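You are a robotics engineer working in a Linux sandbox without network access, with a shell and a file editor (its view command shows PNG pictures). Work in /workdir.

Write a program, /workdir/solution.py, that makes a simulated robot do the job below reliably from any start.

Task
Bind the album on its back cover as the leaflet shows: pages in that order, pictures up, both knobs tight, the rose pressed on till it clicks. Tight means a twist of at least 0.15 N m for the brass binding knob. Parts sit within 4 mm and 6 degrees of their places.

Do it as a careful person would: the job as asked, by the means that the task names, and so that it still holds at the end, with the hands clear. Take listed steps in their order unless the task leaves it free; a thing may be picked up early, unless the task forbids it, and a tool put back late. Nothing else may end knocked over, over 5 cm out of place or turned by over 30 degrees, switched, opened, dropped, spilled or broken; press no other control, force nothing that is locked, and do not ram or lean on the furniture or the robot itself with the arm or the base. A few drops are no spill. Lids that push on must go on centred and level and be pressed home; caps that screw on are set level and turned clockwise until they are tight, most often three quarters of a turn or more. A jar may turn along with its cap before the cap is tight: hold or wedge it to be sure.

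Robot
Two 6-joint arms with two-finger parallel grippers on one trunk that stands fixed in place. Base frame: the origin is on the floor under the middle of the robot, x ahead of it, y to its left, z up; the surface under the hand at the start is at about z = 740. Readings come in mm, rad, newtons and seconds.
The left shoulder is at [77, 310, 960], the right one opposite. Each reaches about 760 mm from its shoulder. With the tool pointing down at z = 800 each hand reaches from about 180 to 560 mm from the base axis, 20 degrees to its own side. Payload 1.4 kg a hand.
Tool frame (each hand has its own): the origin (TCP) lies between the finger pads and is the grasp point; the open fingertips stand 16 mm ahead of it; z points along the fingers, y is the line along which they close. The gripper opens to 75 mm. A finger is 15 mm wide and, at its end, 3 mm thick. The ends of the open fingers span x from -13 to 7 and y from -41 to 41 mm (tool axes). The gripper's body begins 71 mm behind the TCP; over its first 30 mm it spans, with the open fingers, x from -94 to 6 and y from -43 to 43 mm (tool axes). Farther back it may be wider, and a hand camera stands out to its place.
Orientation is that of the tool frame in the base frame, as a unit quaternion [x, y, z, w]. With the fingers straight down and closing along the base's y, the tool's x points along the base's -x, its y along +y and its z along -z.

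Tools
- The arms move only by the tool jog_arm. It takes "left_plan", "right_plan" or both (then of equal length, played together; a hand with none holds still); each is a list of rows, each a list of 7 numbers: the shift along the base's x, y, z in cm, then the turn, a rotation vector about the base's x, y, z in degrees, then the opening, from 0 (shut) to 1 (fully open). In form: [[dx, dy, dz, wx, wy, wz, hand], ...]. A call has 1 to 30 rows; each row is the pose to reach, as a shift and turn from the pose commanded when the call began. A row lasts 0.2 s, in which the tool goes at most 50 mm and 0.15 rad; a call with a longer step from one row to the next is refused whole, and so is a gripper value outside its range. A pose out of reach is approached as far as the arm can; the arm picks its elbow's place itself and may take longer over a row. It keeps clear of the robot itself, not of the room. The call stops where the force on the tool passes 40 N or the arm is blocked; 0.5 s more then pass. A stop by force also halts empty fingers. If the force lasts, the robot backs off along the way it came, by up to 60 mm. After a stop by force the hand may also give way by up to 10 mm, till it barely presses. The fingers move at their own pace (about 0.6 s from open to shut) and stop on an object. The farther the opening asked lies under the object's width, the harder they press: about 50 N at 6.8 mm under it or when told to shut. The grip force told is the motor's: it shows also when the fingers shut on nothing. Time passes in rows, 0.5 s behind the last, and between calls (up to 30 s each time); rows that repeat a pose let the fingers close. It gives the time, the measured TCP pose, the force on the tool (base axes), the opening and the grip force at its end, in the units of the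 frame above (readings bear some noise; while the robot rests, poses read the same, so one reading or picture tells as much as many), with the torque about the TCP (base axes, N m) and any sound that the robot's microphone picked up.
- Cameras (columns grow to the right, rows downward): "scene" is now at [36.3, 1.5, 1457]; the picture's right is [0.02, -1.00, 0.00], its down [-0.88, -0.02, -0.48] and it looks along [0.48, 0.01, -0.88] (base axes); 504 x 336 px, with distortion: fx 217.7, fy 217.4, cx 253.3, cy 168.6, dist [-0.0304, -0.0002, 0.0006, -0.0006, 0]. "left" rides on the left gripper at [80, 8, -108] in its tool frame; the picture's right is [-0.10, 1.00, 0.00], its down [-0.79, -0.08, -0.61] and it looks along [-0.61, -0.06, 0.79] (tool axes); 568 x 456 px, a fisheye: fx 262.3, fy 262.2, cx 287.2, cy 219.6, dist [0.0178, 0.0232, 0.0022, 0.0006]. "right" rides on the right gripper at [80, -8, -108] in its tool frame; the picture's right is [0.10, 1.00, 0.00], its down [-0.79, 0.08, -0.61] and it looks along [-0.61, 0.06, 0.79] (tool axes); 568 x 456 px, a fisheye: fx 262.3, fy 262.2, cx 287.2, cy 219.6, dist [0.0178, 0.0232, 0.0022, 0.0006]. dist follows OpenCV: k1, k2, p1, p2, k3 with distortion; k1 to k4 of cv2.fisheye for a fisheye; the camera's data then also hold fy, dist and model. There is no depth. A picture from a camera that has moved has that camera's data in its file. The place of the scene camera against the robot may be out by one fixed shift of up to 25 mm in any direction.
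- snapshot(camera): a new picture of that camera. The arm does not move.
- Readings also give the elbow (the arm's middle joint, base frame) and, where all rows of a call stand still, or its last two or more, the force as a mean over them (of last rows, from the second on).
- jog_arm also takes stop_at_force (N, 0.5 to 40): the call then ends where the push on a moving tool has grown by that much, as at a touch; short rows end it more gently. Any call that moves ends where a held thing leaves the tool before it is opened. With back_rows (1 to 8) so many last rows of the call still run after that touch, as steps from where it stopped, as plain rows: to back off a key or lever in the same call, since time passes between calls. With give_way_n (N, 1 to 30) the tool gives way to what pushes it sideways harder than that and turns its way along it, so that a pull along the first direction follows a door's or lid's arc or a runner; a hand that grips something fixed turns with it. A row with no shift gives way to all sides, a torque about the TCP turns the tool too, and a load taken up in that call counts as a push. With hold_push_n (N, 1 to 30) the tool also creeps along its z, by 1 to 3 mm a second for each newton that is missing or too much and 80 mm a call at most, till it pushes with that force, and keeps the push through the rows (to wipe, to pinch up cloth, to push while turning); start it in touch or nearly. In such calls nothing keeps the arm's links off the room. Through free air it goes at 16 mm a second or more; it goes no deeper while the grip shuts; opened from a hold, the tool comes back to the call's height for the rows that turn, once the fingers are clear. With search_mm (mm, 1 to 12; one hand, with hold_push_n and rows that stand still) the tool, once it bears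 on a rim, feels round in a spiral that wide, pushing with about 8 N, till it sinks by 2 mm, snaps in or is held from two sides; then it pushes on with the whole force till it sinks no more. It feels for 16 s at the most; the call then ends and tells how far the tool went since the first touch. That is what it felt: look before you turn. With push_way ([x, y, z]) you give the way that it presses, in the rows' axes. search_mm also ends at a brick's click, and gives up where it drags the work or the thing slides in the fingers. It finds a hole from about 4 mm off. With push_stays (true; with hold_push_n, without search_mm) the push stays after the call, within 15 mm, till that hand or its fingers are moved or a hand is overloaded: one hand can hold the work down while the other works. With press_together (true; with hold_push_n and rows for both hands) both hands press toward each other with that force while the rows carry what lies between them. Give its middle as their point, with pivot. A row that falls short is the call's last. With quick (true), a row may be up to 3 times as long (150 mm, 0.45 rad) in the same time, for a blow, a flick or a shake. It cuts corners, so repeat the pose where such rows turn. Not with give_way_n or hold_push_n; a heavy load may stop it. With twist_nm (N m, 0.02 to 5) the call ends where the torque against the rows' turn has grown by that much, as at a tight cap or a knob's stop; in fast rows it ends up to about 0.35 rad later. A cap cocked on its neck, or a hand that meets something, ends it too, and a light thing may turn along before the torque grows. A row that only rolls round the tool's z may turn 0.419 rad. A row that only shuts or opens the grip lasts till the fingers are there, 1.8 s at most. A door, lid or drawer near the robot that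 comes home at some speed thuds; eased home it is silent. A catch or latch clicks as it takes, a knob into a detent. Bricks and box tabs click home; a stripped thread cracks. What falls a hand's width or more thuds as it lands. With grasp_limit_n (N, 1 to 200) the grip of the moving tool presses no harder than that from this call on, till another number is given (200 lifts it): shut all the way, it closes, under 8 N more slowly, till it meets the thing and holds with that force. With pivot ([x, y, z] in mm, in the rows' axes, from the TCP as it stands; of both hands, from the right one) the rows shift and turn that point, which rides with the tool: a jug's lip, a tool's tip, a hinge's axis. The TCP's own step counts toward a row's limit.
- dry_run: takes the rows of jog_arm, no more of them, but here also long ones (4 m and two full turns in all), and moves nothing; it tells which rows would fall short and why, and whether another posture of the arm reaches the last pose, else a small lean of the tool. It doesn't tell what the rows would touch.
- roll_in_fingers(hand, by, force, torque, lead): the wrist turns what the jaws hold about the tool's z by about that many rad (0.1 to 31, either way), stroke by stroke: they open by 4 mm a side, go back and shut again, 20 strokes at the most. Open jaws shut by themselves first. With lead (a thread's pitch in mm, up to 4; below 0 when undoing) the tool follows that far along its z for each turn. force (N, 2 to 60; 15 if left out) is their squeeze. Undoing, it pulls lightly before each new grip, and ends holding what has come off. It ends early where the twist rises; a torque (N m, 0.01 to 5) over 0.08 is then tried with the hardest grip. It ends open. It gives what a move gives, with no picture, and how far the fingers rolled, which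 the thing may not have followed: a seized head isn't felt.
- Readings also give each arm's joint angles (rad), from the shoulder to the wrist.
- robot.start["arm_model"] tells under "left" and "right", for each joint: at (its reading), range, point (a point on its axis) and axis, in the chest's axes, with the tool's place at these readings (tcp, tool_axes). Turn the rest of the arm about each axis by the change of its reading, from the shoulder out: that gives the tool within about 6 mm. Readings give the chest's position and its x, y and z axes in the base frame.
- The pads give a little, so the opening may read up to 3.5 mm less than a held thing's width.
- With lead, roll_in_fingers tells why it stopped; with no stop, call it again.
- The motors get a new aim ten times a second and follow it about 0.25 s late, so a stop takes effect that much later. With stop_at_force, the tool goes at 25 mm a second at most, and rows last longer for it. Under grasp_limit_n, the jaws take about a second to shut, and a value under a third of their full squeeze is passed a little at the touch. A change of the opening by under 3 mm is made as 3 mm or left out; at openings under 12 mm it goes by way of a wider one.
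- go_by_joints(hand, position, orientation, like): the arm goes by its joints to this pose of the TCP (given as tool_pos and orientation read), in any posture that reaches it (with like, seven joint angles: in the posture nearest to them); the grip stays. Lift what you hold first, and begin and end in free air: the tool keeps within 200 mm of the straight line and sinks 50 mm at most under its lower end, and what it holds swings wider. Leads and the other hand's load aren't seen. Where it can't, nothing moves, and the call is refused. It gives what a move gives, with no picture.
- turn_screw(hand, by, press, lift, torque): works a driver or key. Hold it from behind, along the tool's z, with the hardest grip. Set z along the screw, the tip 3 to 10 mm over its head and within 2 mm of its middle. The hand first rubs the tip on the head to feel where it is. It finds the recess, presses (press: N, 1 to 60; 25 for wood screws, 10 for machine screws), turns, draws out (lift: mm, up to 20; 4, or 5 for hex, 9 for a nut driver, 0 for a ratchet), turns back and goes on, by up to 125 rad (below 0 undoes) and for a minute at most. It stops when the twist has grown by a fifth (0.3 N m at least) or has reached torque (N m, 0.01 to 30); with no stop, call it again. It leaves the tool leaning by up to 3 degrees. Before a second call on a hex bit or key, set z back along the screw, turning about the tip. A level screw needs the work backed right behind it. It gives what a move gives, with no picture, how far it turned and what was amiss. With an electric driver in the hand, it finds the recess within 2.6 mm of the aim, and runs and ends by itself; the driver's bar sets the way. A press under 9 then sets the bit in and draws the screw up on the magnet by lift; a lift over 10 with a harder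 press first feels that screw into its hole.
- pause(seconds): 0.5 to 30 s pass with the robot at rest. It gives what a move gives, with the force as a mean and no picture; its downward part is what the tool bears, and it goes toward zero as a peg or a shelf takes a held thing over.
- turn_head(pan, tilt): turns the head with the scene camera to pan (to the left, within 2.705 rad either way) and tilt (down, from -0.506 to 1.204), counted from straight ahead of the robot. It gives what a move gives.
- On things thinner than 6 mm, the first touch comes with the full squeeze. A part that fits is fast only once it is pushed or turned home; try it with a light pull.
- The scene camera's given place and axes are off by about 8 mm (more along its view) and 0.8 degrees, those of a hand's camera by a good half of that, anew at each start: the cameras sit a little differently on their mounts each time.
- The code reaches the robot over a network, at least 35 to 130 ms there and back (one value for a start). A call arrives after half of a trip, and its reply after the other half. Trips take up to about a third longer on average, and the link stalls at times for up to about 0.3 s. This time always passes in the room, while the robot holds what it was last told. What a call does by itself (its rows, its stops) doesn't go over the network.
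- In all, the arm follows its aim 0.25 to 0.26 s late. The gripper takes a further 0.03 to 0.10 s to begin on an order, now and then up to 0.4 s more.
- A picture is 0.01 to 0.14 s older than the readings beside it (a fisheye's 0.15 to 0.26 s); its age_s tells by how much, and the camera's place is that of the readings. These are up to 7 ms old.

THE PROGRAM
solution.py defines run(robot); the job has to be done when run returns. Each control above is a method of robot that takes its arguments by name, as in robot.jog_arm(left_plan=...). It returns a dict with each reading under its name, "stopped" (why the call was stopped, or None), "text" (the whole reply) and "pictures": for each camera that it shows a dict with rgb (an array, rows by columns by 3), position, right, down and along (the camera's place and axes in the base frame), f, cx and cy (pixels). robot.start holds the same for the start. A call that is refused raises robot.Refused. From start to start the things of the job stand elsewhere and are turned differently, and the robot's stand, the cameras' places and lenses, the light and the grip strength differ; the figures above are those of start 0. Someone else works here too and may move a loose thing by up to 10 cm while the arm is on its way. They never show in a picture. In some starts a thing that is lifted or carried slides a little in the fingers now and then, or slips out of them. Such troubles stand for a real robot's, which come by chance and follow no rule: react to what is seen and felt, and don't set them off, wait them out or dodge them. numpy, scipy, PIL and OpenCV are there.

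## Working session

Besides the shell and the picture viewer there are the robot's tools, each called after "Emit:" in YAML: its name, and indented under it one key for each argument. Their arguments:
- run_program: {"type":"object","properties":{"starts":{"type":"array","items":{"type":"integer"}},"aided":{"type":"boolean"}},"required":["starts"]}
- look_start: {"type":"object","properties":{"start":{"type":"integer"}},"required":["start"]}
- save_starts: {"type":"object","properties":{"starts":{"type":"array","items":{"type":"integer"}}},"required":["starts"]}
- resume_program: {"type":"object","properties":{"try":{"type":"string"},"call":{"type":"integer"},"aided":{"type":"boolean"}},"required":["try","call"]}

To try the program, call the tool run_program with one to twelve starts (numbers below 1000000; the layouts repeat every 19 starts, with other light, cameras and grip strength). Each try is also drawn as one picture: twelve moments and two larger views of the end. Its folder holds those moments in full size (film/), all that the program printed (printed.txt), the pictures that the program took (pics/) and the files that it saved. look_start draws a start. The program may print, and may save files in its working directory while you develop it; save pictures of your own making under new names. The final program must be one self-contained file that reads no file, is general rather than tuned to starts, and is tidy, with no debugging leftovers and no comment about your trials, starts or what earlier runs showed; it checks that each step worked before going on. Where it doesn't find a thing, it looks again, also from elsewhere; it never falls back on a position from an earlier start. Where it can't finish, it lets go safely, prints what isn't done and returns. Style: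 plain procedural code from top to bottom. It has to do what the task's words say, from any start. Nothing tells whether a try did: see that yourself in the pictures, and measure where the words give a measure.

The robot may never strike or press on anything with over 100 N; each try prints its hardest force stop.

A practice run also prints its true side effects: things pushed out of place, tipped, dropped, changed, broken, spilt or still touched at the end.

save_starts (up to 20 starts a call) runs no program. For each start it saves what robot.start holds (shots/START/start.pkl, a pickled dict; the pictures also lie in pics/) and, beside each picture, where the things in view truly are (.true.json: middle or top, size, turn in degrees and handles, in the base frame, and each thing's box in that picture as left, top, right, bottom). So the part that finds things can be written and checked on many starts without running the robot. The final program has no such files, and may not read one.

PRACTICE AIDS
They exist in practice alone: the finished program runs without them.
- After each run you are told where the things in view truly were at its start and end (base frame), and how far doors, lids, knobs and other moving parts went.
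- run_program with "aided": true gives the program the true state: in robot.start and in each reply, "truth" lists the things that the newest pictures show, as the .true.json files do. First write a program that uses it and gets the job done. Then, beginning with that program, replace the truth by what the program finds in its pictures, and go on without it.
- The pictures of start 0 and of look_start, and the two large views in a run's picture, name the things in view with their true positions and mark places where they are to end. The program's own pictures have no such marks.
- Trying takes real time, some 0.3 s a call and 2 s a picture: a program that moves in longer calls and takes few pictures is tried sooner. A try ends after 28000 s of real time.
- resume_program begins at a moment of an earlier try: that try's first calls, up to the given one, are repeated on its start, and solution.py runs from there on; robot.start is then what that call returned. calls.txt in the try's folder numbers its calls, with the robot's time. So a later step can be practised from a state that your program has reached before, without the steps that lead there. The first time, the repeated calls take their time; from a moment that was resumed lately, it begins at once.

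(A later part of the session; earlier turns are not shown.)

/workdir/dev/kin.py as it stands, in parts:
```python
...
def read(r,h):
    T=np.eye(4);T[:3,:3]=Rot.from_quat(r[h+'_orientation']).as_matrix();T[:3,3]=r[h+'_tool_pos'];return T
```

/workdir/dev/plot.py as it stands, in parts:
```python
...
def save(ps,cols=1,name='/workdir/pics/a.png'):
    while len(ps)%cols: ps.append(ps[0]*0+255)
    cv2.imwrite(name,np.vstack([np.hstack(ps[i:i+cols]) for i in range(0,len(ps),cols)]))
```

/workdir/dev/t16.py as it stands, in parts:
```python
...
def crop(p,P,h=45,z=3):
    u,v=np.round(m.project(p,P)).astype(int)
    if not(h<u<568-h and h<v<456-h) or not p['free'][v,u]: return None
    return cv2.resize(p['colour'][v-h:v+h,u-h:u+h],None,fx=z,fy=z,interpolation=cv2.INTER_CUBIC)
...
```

Emit:
run_program:
  starts: [124,125,126,127,128,129,130,131,132,133,134,135]

```text
start 124: the program ran to its end; ended at 1070 s after 621 calls; force stops 0; side effects: none; picture: runs/036_start124/film.png
truly, at the start (base frame, mm): red album page middle [495.0, -120.0, 753.0], turned -90.0 degrees; wooden spacer ring middle [497.0, -6.0, 752.0], turned -54.0 degrees; wooden spacer ring middle [363.0, 475.0, 752.0], turned -134.0 degrees; teal album page middle [345.0, 320.0, 753.0], turned -90.0 degrees; wooden spacer ring middle [377.0, 207.0, 752.0], turned -164.0 degrees; wooden spacer ring middle [391.0, -10.0, 752.0], turned 173.0 degrees; yellow album page middle [495.0, 320.0, 753.0], turned -90.0 degrees; wooden spacer ring middle [367.0, 76.0, 752.0], turned -128.0 degrees; wooden spacer ring middle [309.0, 10.0, 752.0], turned -67.0 degrees; purple front cover middle [345.0, -120.0, 757.0], turned -90.0 degrees; brass binding knob middle [589.0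, 362.0, 746.0], turned -139.0 degrees; brass binding knob middle [464.0, 438.0, 754.0], turned 16.0 degrees; white cover rose middle [499.0, -314.0, 758.0], turned -126.0 degrees; album project board middle [405.0, 100.0, 746.0], turned -90.0 degrees; back cover middle [450.0, 100.0, 772.0], turned -90.0 degrees; album leaflet middle [706.0, 69.0, 873.0], turned -95.0 degrees
truly, at the end (base frame, mm): red album page middle [450.0, 101.0, 757.0], turned -91.0 degrees; teal album page middle [450.0, 100.0, 768.0], turned -91.0 degrees; yellow album page middle [450.0, 100.0, 779.0], turned -90.0 degrees; purple front cover middle [450.0, 102.0, 794.0], turned -91.0 degrees; brass binding knob middle [419.0, 164.0, 795.0], turned -115.0 degrees; brass binding knob middle [483.0, 163.0, 795.0], turned 32.0 degrees; white cover rose middle [450.0, 77.0, 806.0], turned -83.0 degrees; album project board middle [405.0, 100.0, 746.0], turned -90.0 degrees; back cover middle [450.0, 100.0, 772.0], turned -91.0 degrees; folded teal t-shirt middle [571.0, -709.0, 770.0], turned -89.0 degrees
The album is bound, both knobs are tight and the rose has clicked.

start 125: the program ran to its end; ended at 1081 s after 643 calls; force stops 0; side effects: none; picture: runs/036_start125/film.png
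truly, at the start (base frame, mm): red album page middle [545.0, -70.0, 753.0], turned -90.0 degrees; wooden spacer ring middle [335.0, 125.0, 752.0], turned -53.0 degrees; wooden spacer ring middle [394.0, 249.0, 752.0], turned 126.0 degrees; teal album page middle [395.0, 370.0, 753.0], turned -90.0 degrees; wooden spacer ring middle [349.0, 222.0, 752.0], turned 14.0 degrees; wooden spacer ring middle [367.0, 35.0, 752.0], turned 33.0 degrees; yellow album page middle [545.0, 370.0, 753.0], turned -90.0 degrees; wooden spacer ring middle [496.0, 35.0, 752.0], turned 91.0 degrees; wooden spacer ring middle [434.0, 257.0, 752.0], turned 111.0 degrees; purple front cover middle [395.0, -70.0, 757.0], turned -90.0 degrees; brass binding knob middle [406.0, 551.0, 754.0], turned 85.0 degrees; brass binding knob middle [487.0, 553.0, 754.0], turned -86.0 degrees; white cover rose middle [408.0, -200.0, 758.0], turned -83.0 degrees; album project board middle [455.0, 150.0, 746.0], turned -90.0 degrees; back cover middle [500.0, 150.0, 772.0], turned -90.0 degrees
truly, at the end (base frame, mm): red album page middle [501.0, 149.0, 757.0], turned -91.0 degrees; teal album page middle [500.0, 149.0, 768.0], turned -90.0 degrees; yellow album page middle [500.0, 149.0, 779.0], turned -90.0 degrees; purple front cover middle [500.0, 151.0, 794.0], turned -90.0 degrees; brass binding knob middle [533.0, 212.0, 795.0], turned -78.0 degrees; brass binding knob middle [469.0, 213.0, 795.0], turned -45.0 degrees; white cover rose middle [500.0, 126.0, 806.0], turned 172.0 degrees; album project board middle [455.0, 150.0, 746.0], turned -90.0 degrees; back cover middle [500.0, 150.0, 772.0], turned -91.0 degrees; folded teal t-shirt middle [621.0, -659.0, 770.0], turned -89.0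 degrees; folded teal t-shirt middle [626.0, -654.0, 750.0], turned -91.0 degrees
Step 13: the rose slid in the fingers.
The album is bound, both knobs are tight and the rose has clicked.

start 126: the program ran to its end; ended at 1057 s after 646 calls; force stops 0; side effects: none; picture: runs/036_start126/film.png
truly, at the start (base frame, mm): red album page middle [495.0, -20.0, 753.0], turned -90.0 degrees; wooden spacer ring middle [332.0, 201.0, 752.0], turned -3.0 degrees; wooden spacer ring middle [507.0, 86.0, 752.0], turned 150.0 degrees; teal album page middle [345.0, 420.0, 753.0], turned -90.0 degrees; wooden spacer ring middle [545.0, 267.0, 752.0], turned 161.0 degrees; wooden spacer ring middle [303.0, -102.0, 752.0], turned -24.0 degrees; yellow album page middle [495.0, 420.0, 753.0], turned -90.0 degrees; wooden spacer ring middle [291.0, 189.0, 752.0], turned 90.0 degrees; wooden spacer ring middle [310.0, 309.0, 752.0], turned -130.0 degrees; purple front cover middle [342.0, 14.0, 757.0], turned 95.0 degrees; brass binding knob middle [581.0, 461.0, 751.0], turned 111.0 degrees; brass binding knob middle [342.0, 554.0, 754.0], turned 88.0 degrees; white cover rose middle [518.0, -188.0, 758.0], turned -10.0 degrees; album project board middle [405.0, 200.0, 746.0], turned -90.0 degrees; back cover middle [450.0, 200.0, 772.0], turned -90.0 degrees
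truly, at the end (base frame, mm): red album page middle [451.0, 201.0, 757.0], turned -90.0 degrees; teal album page middle [451.0, 200.0, 768.0], turned -91.0 degrees; yellow album page middle [451.0, 201.0, 779.0], turned -91.0 degrees; purple front cover middle [452.0, 201.0, 794.0], turned -90.0 degrees; brass binding knob middle [419.0, 264.0, 795.0], turned 83.0 degrees; brass binding knob middle [483.0, 263.0, 795.0], turned 45.0 degrees; white cover rose middle [452.0, 176.0, 806.0], turned 34.0 degrees; album project board middle [405.0, 200.0, 746.0], turned -90.0 degrees; back cover middle [450.0, 201.0, 772.0], turned -91.0 degrees; folded teal t-shirt middle [571.0, -609.0, 770.0], turned -89.0 degrees; folded teal t-shirt middle [576.0, -604.0, 750.0], turned -91.0 degrees
The album is bound, both knobs are tight and the rose has clicked.

start 127: the program ran to its end; ended at 1089 s after 625 calls; force stops 0; side effects: none; picture: runs/036_start127/film.png
truly, at the start (base frame, mm): red album page middle [566.0, -284.0, 753.0], turned 92.0 degrees; wooden spacer ring middle [349.0, 89.0, 752.0], turned -123.0 degrees; wooden spacer ring middle [305.0, 57.0, 752.0], turned -104.0 degrees; teal album page middle [348.0, 340.0, 753.0], turned 91.0 degrees; wooden spacer ring middle [339.0, 188.0, 752.0], turned 169.0 degrees; wooden spacer ring middle [542.0, 104.0, 752.0], turned 1.0 degrees; yellow album page middle [495.0, 320.0, 753.0], turned -90.0 degrees; wooden spacer ring middle [344.0, 144.0, 752.0], turned -169.0 degrees; wooden spacer ring middle [395.0, -17.0, 752.0], turned 159.0 degrees; purple front cover middle [356.0, -129.0, 757.0], turned 86.0 degrees; brass binding knob middle [633.0, 371.0, 746.0], turned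 -47.0 degrees; brass binding knob middle [400.0, 451.0, 754.0], turned -94.0 degrees; white cover rose middle [414.0, -252.0, 758.0], turned -102.0 degrees; album project board middle [405.0, 100.0, 746.0], turned -90.0 degrees; back cover middle [450.0, 100.0, 772.0], turned -90.0 degrees; album leaflet middle [700.0, 109.0, 873.0], turned -85.0 degrees
truly, at the end (base frame, mm): red album page middle [451.0, 101.0, 757.0], turned -90.0 degrees; teal album page middle [451.0, 101.0, 768.0], turned -91.0 degrees; yellow album page middle [452.0, 101.0, 779.0], turned -90.0 degrees; purple front cover middle [452.0, 101.0, 794.0], turned -90.0 degrees; brass binding knob middle [419.0, 164.0, 795.0], turned -106.0 degrees; brass binding knob middle [483.0, 163.0, 795.0], turned -112.0 degrees; white cover rose middle [452.0, 76.0, 806.0], turned -58.0 degrees; album project board middle [405.0, 100.0, 746.0], turned -90.0 degrees; back cover middle [450.0, 101.0, 772.0], turned -91.0 degrees; folded teal t-shirt middle [571.0, -709.0, 770.0], turned -89.0 degrees
Step 12: the knob isn't where it was.
The album is bound, both knobs are tight and the rose has clicked.

start 128: the program ran to its end; ended at 1216 s after 701 calls; force stops 0; side effects: none; picture: runs/036_start128/film.png
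truly, at the start (base frame, mm): red album page middle [445.0, -170.0, 753.0], turned -90.0 degrees; wooden spacer ring middle [358.0, 154.0, 752.0], turned -92.0 degrees; wooden spacer ring middle [286.0, 12.0, 752.0], turned -121.0 degrees; teal album page middle [303.0, 296.0, 753.0], turned -107.0 degrees; wooden spacer ring middle [302.0, -52.0, 752.0], turned -179.0 degrees; wooden spacer ring middle [323.0, 156.0, 752.0], turned -171.0 degrees; yellow album page middle [445.0, 270.0, 753.0], turned -90.0 degrees; wooden spacer ring middle [310.0, 94.0, 752.0], turned -153.0 degrees; wooden spacer ring middle [495.0, 1.0, 752.0], turned -58.0 degrees; purple front cover middle [295.0, -170.0, 757.0], turned -90.0 degrees; brass binding knob middle [279.0, 152.0, 754.0], turned -14.0 degrees; brass binding knob middle [498.0, 427.0, 754.0], turned 76.0 degrees; white cover rose middle [410.0, -344.0, 758.0], turned 27.0 degrees; album project board middle [355.0, 50.0, 746.0], turned -90.0 degrees; back cover middle [400.0, 50.0, 772.0], turned -90.0 degrees; album leaflet middle [658.0, 11.0, 873.0], turned -88.0 degrees
truly, at the end (base frame, mm): red album page middle [401.0, 52.0, 757.0], turned -90.0 degrees; teal album page middle [401.0, 52.0, 768.0], turned -91.0 degrees; yellow album page middle [399.0, 52.0, 779.0], turned -91.0 degrees; purple front cover middle [401.0, 51.0, 794.0], turned -90.0 degrees; brass binding knob middle [369.0, 114.0, 795.0], turned -175.0 degrees; brass binding knob middle [433.0, 113.0, 795.0], turned -2.0 degrees; white cover rose middle [401.0, 26.0, 806.0], turned -34.0 degrees; album project board middle [355.0, 50.0, 746.0], turned -90.0 degrees; folded teal t-shirt middle [521.0, -759.0, 770.0], turned -89.0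 degrees
Step 9: the ring has moved.
Step 9: the ring isn't where it was.
Step 12: the knob slid in the fingers.
The album is bound, both knobs are tight and the rose has clicked.

start 129: the program ran to its end; ended at 1555 s after 855 calls; force stops 0; side effects: none; picture: runs/036_start129/film.png
truly, at the start (base frame, mm): red album page middle [595.0, -170.0, 753.0], turned -90.0 degrees; wooden spacer ring middle [465.0, 53.0, 752.0], turned -60.0 degrees; wooden spacer ring middle [411.0, 225.0, 752.0], turned 24.0 degrees; teal album page middle [433.0, 339.0, 753.0], turned -75.0 degrees; wooden spacer ring middle [388.0, -58.0, 752.0], turned 109.0 degrees; wooden spacer ring middle [424.0, 78.0, 752.0], turned -114.0 degrees; yellow album page middle [643.0, 371.0, 753.0], turned 12.0 degrees; wooden spacer ring middle [548.0, 180.0, 752.0], turned 89.0 degrees; purple front cover middle [445.0, -211.0, 757.0], turned -74.0 degrees; brass binding knob middle [508.0, 163.0, 754.0], turned 59.0 degrees; brass binding knob middle [417.0, 143.0, 754.0], turned -178.0 degrees; white cover rose middle [591.0, -336.0, 758.0], turned -76.0 degrees; album project board middle [505.0, 50.0, 746.0], turned -90.0 degrees; back cover middle [550.0, 50.0, 772.0], turned -90.0 degrees
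truly, at the end (base frame, mm): red album page middle [551.0, 51.0, 757.0], turned -89.0 degrees; teal album page middle [551.0, 51.0, 768.0], turned -89.0 degrees; yellow album page middle [550.0, 51.0, 779.0], turned -90.0 degrees; purple front cover middle [552.0, 51.0, 794.0], turned -89.0 degrees; brass binding knob middle [582.0, 113.0, 795.0], turned 129.0 degrees; brass binding knob middle [518.0, 114.0, 795.0], turned 122.0 degrees; white cover rose middle [552.0, 26.0, 806.0], turned 15.0 degrees
Step 7: the yellow page slipped out of the fingers.
Step 7: the yellow page isn't where it was.
Step 9: the ring slid in the fingers.
Step 13: the rose slid in the fingers.
Step 13: the rose slid in the fingers.
The album is bound, both knobs are tight and the rose has clicked.

start 130: the program ran to its end; ended at 1061 s after 621 calls; force stops 0; side effects: none; picture: runs/036_start130/film.png
truly, at the start (base frame, mm): red album page middle [495.0, -120.0, 753.0], turned -90.0 degrees; wooden spacer ring middle [354.0, 57.0, 752.0], turned 44.0 degrees; wooden spacer ring middle [273.0, 82.0, 752.0], turned -8.0 degrees; teal album page middle [329.0, 396.0, 753.0], turned 83.0 degrees; wooden spacer ring middle [278.0, -57.0, 752.0], turned -130.0 degrees; wooden spacer ring middle [274.0, 8.0, 752.0], turned 28.0 degrees; yellow album page middle [495.0, 320.0, 753.0], turned -90.0 degrees; wooden spacer ring middle [325.0, -13.0, 752.0], turned 113.0 degrees; wooden spacer ring middle [328.0, 190.0, 752.0], turned -63.0 degrees; purple front cover middle [347.0, -204.0, 757.0], turned -77.0 degrees; brass binding knob middle [300.0, 287.0, 754.0], turned 101.0 degrees; brass binding knob middle [383.0, 245.0, 754.0], turned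 -76.0 degrees; white cover rose middle [463.0, -332.0, 750.0], turned 38.0 degrees; album project board middle [405.0, 100.0, 746.0], turned -90.0 degrees; back cover middle [450.0, 100.0, 772.0], turned -90.0 degrees; album leaflet middle [690.0, 118.0, 873.0], turned -86.0 degrees
truly, at the end (base frame, mm): red album page middle [449.0, 101.0, 757.0], turned -91.0 degrees; teal album page middle [449.0, 101.0, 768.0], turned -90.0 degrees; yellow album page middle [449.0, 102.0, 779.0], turned -91.0 degrees; purple front cover middle [449.0, 101.0, 794.0], turned -91.0 degrees; brass binding knob middle [419.0, 164.0, 795.0], turned -1.0 degrees; brass binding knob middle [483.0, 163.0, 795.0], turned -107.0 degrees; white cover rose middle [449.0, 76.0, 806.0], turned 5.0 degrees; album project board middle [405.0, 100.0, 746.0], turned -90.0 degrees; back cover middle [450.0, 101.0, 772.0], turned -91.0 degrees; folded teal t-shirt middle [571.0, -709.0, 770.0], turned -89.0 degrees; folded teal t-shirt middle [576.0, -704.0, 750.0], turned -91.0 degrees
Step 7: the yellow page has moved.
Step 7: the yellow page isn't where it was.
The album is bound, both knobs are tight and the rose has clicked.

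start 131: the program ran to its end; ended at 1178 s after 684 calls; force stops 0; side effects: none; picture: runs/036_start131/film.png
truly, at the start (base frame, mm): red album page middle [513.0, -305.0, 753.0], turned 57.0 degrees; wooden spacer ring middle [224.0, -59.0, 752.0], turned 42.0 degrees; wooden spacer ring middle [447.0, 161.0, 752.0], turned -102.0 degrees; teal album page middle [295.0, 270.0, 753.0], turned -90.0 degrees; wooden spacer ring middle [269.0, 163.0, 752.0], turned -41.0 degrees; wooden spacer ring middle [346.0, 163.0, 752.0], turned 112.0 degrees; yellow album page middle [445.0, 270.0, 753.0], turned -90.0 degrees; wooden spacer ring middle [395.0, -151.0, 752.0], turned 8.0 degrees; wooden spacer ring middle [471.0, -56.0, 752.0], turned 10.0 degrees; purple front cover middle [295.0, -170.0, 757.0], turned -90.0 degrees; brass binding knob middle [319.0, 468.0, 754.0], turned -132.0 degrees; brass binding knob middle [300.0, 389.0, 754.0], turned -122.0 degrees; white cover rose middle [351.0, -340.0, 758.0], turned 25.0 degrees; album project board middle [355.0, 50.0, 746.0], turned -90.0 degrees; back cover middle [400.0, 50.0, 772.0], turned -90.0 degrees; album leaflet middle [655.0, 57.0, 873.0], turned -95.0 degrees
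truly, at the end (base frame, mm): red album page middle [399.0, 51.0, 757.0], turned -90.0 degrees; teal album page middle [402.0, 51.0, 768.0], turned -89.0 degrees; yellow album page middle [401.0, 50.0, 779.0], turned -90.0 degrees; purple front cover middle [400.0, 51.0, 794.0], turned -91.0 degrees; brass binding knob middle [432.0, 114.0, 795.0], turned 115.0 degrees; brass binding knob middle [368.0, 114.0, 795.0], turned 112.0 degrees; white cover rose middle [400.0, 26.0, 806.0], turned 129.0 degrees
Step 10: the front cover slipped out of the fingers.
The album is bound, both knobs are tight and the rose has clicked.

start 132: the program ran to its end; ended at 1044 s after 613 calls; force stops 0; side effects: none; picture: runs/036_start132/film.png
truly, at the start (base frame, mm): red album page middle [551.0, -283.0, 753.0], turned 178.0 degrees; wooden spacer ring middle [294.0, 119.0, 752.0], turned -21.0 degrees; wooden spacer ring middle [345.0, 320.0, 752.0], turned 151.0 degrees; teal album page middle [345.0, 220.0, 753.0], turned -90.0 degrees; wooden spacer ring middle [309.0, -107.0, 752.0], turned -149.0 degrees; wooden spacer ring middle [407.0, 108.0, 752.0], turned -3.0 degrees; yellow album page middle [495.0, 220.0, 753.0], turned -90.0 degrees; wooden spacer ring middle [445.0, 118.0, 752.0], turned -98.0 degrees; wooden spacer ring middle [446.0, -113.0, 752.0], turned -99.0 degrees; purple front cover middle [352.0, -269.0, 757.0], turned 104.0 degrees; brass binding knob middle [530.0, 384.0, 754.0], turned -40.0 degrees; brass binding knob middle [539.0, 340.0, 754.0], turned -95.0 degrees; white cover rose middle [529.0, -435.0, 752.0], turned -125.0 degrees; album project board middle [405.0, 0.0, 746.0], turned -90.0 degrees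; back cover middle [450.0, 0.0, 772.0], turned -90.0 degrees
truly, at the end (base frame, mm): red album page middle [451.0, 1.0, 757.0], turned -91.0 degrees; teal album page middle [450.0, 1.0, 768.0], turned -91.0 degrees; yellow album page middle [451.0, 1.0, 779.0], turned -91.0 degrees; purple front cover middle [451.0, 1.0, 794.0], turned -90.0 degrees; brass binding knob middle [483.0, 63.0, 795.0], turned -119.0 degrees; brass binding knob middle [419.0, 64.0, 795.0], turned 73.0 degrees; white cover rose middle [451.0, -24.0, 806.0], turned -59.0 degrees
The album is bound, both knobs are tight and the rose has clicked.

start 133: the program ran to its end; ended at 1169 s after 675 calls; force stops 0; side effects: none; picture: runs/036_start133/film.png
truly, at the start (base frame, mm): red album page middle [378.0, -162.0, 753.0], turned -2.0 degrees; wooden spacer ring middle [318.0, 345.0, 752.0], turned -37.0 degrees; wooden spacer ring middle [418.0, 111.0, 752.0], turned -129.0 degrees; teal album page middle [345.0, 220.0, 753.0], turned -90.0 degrees; wooden spacer ring middle [526.0, 177.0, 752.0], turned 176.0 degrees; wooden spacer ring middle [309.0, 115.0, 752.0], turned 72.0 degrees; yellow album page middle [583.0, 377.0, 753.0], turned 39.0 degrees; wooden spacer ring middle [543.0, 111.0, 752.0], turned 146.0 degrees; wooden spacer ring middle [299.0, -16.0, 752.0], turned 69.0 degrees; purple front cover middle [343.0, -303.0, 757.0], turned 180.0 degrees; brass binding knob middle [366.0, 337.0, 754.0], turned -141.0 degrees; brass binding knob middle [461.0, 128.0, 754.0], turned 51.0 degrees; white cover rose middle [566.0, -268.0, 758.0], turned 95.0 degrees; album project board middle [405.0, 0.0, 746.0], turned -90.0 degrees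; back cover middle [450.0, 0.0, 772.0], turned -90.0 degrees
truly, at the end (base frame, mm): red album page middle [451.0, 1.0, 757.0], turned -90.0 degrees; teal album page middle [451.0, 1.0, 768.0], turned -90.0 degrees; yellow album page middle [450.0, 2.0, 779.0], turned -91.0 degrees; purple front cover middle [450.0, 2.0, 794.0], turned -91.0 degrees; brass binding knob middle [419.0, 64.0, 795.0], turned -168.0 degrees; brass binding knob middle [483.0, 63.0, 795.0], turned 174.0 degrees; white cover rose middle [450.0, -23.0, 806.0], turned 36.0 degrees
Step 13: the rose slid in the fingers.
The album is bound, both knobs are tight and the rose has clicked.

start 134: the program ran to its end; ended at 1058 s after 628 calls; force stops 0; side effects: none; picture: runs/036_start134/film.png
truly, at the start (base frame, mm): red album page middle [495.0, -220.0, 753.0], turned -90.0 degrees; wooden spacer ring middle [309.0, 101.0, 752.0], turned 68.0 degrees; wooden spacer ring middle [306.0, -131.0, 752.0], turned -163.0 degrees; teal album page middle [345.0, 220.0, 753.0], turned -90.0 degrees; wooden spacer ring middle [396.0, 326.0, 752.0], turned -126.0 degrees; wooden spacer ring middle [360.0, -95.0, 752.0], turned -135.0 degrees; yellow album page middle [495.0, 220.0, 753.0], turned -90.0 degrees; wooden spacer ring middle [366.0, -39.0, 752.0], turned -108.0 degrees; wooden spacer ring middle [549.0, -44.0, 752.0], turned 86.0 degrees; purple front cover middle [338.0, -273.0, 757.0], turned 76.0 degrees; brass binding knob middle [490.0, 402.0, 754.0], turned -25.0 degrees; brass binding knob middle [539.0, 96.0, 754.0], turned 111.0 degrees; white cover rose middle [508.0, -393.0, 758.0], turned 85.0 degrees; album project board middle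 [405.0, 0.0, 746.0], turned -90.0 degrees; back cover middle [450.0, 0.0, 772.0], turned -90.0 degrees
truly, at the end (base frame, mm): red album page middle [452.0, 1.0, 757.0], turned -89.0 degrees; teal album page middle [451.0, 1.0, 768.0], turned -90.0 degrees; yellow album page middle [449.0, 1.0, 779.0], turned -90.0 degrees; purple front cover middle [451.0, 2.0, 794.0], turned -91.0 degrees; brass binding knob middle [482.0, 64.0, 795.0], turned 0.0 degrees; brass binding knob middle [418.0, 64.0, 795.0], turned 150.0 degrees; white cover rose middle [451.0, -23.0, 806.0], turned 54.0 degrees
Step 4: the teal page isn't where it was.
The album is bound, both knobs are tight and the rose has clicked.

start 135: the program ran to its end; ended at 1079 s after 680 calls; force stops 0; side effects: none; picture: runs/036_start135/film.png
truly, at the start (base frame, mm): red album page middle [545.0, -220.0, 753.0], turned -90.0 degrees; wooden spacer ring middle [396.0, -141.0, 752.0], turned -88.0 degrees; wooden spacer ring middle [429.0, 339.0, 752.0], turned -159.0 degrees; teal album page middle [395.0, 220.0, 753.0], turned -90.0 degrees; wooden spacer ring middle [453.0, 114.0, 752.0], turned -74.0 degrees; wooden spacer ring middle [376.0, 119.0, 752.0], turned 99.0 degrees; yellow album page middle [602.0, 407.0, 753.0], turned -97.0 degrees; wooden spacer ring middle [341.0, -70.0, 752.0], turned 150.0 degrees; wooden spacer ring middle [425.0, -363.0, 752.0], turned 103.0 degrees; purple front cover middle [396.0, -249.0, 757.0], turned -91.0 degrees; brass binding knob middle [440.0, 404.0, 754.0], turned 95.0 degrees; brass binding knob middle [598.0, 93.0, 754.0], turned 128.0 degrees; white cover rose middle [557.0, -419.0, 758.0], turned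 72.0 degrees; album project board middle [455.0, 0.0, 746.0], turned -90.0 degrees; back cover middle [500.0, 0.0, 772.0], turned -90.0 degrees; album leaflet middle [732.0, -103.0, 873.0], turned -92.0 degrees
truly, at the end (base frame, mm): red album page middle [501.0, 2.0, 757.0], turned -90.0 degrees; teal album page middle [498.0, 2.0, 768.0], turned -91.0 degrees; yellow album page middle [499.0, 2.0, 779.0], turned -91.0 degrees; purple front cover middle [502.0, 1.0, 794.0], turned -90.0 degrees; brass binding knob middle [532.0, 64.0, 795.0], turned 45.0 degrees; brass binding knob middle [468.0, 64.0, 795.0], turned 136.0 degrees; white cover rose middle [502.0, -24.0, 806.0], turned 117.0 degrees
The album is bound, both knobs are tight and the rose has clicked.
```

```bash
cd /workdir; cmp solution.py runs/036_start135/solution.py && echo same; ls runs/036_start124/film | tail -4; python3 - <<'E'
from PIL import Image, ImageDraw
import glob
W,H=480,300
sheet=Image.new('RGB',(4*W,3*H))
for i,s in enumerate(range(124,136)):
    im=Image.open(f'/workdir/runs/036_start{s}/film.png').convert('RGB').crop((970,420,1270,600)).resize((W,H),Image.LANCZOS)
    ImageDraw.Draw(im).text((4,4),str(s),fill=(255,0,0)); sheet.paste(im,(i%4*W,i//4*H))
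sheet.save('/tmp/ends.png')
E
```

```text
same
08_632s.png
09_785s.png
10_925s.png
11_1070s.png
```

View /tmp/ends.png

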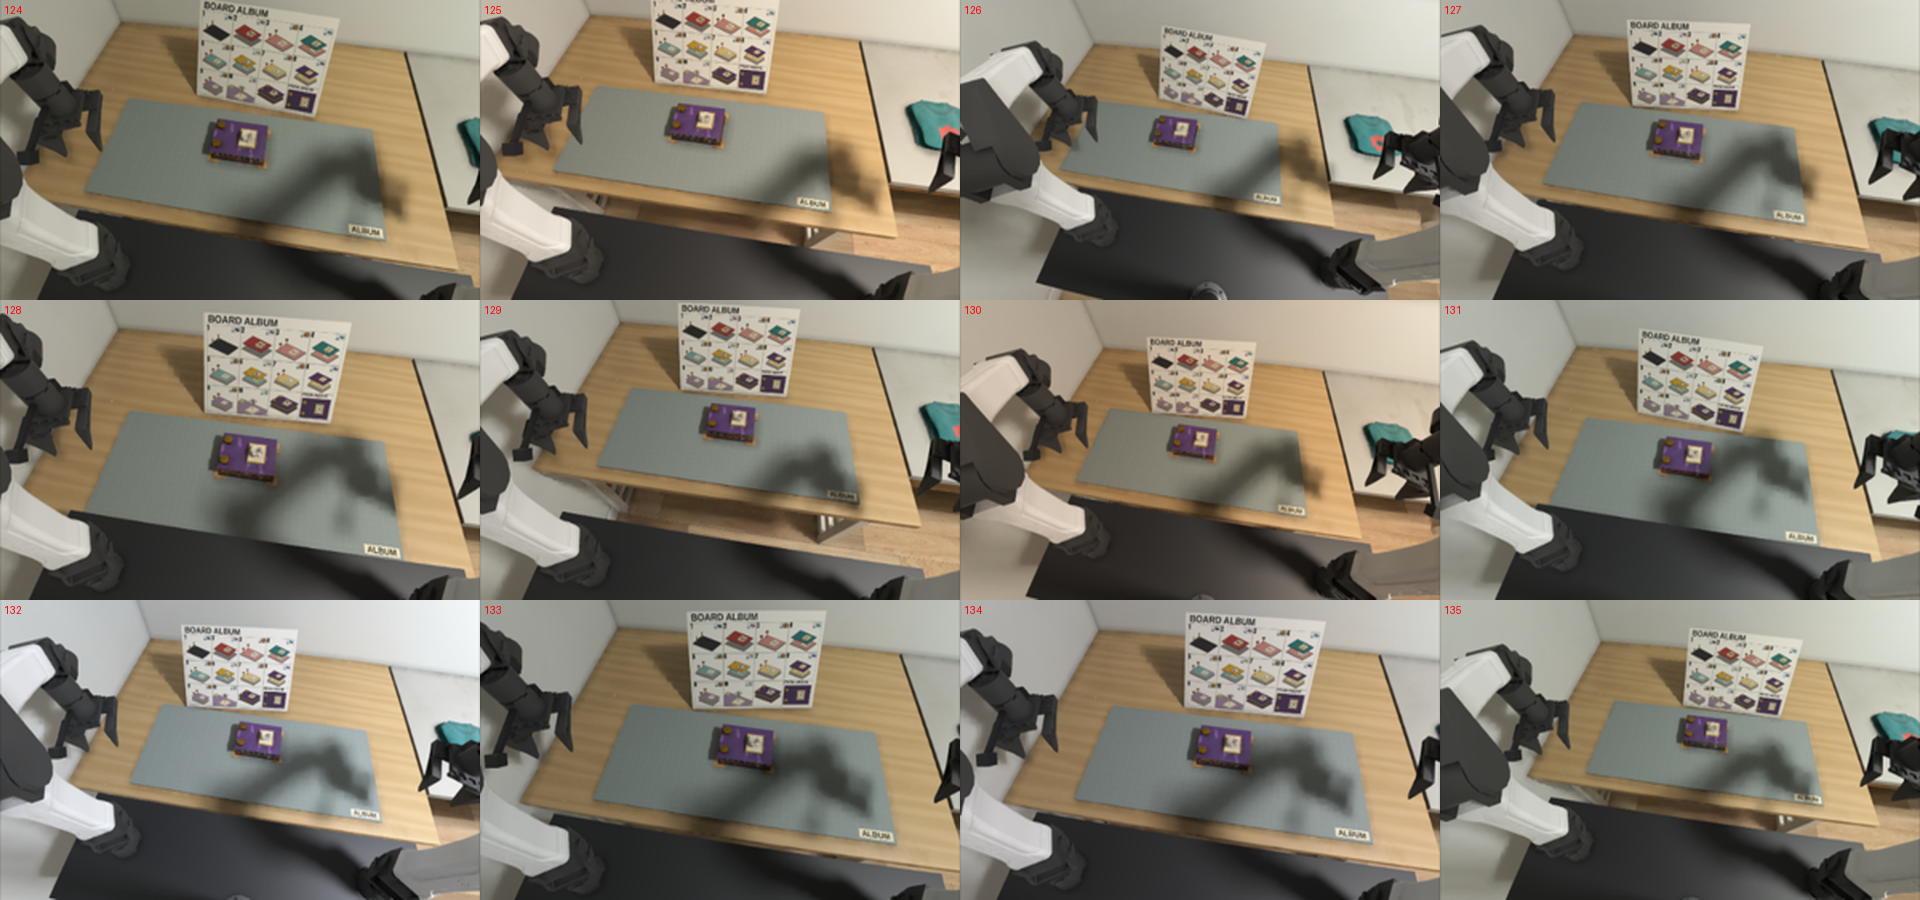

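```bash
cd /workdir && cmp solution.py dev/final_036.py && echo identical && python3 -c "import ast;ast.parse(open('solution.py').read());print('parses')" && wc -l solution.py && grep -nE "open\(|truth|pickle|imwrite|np\.load|np\.save" solution.py; true
```

```text
identical
parses
1982 solution.py
```

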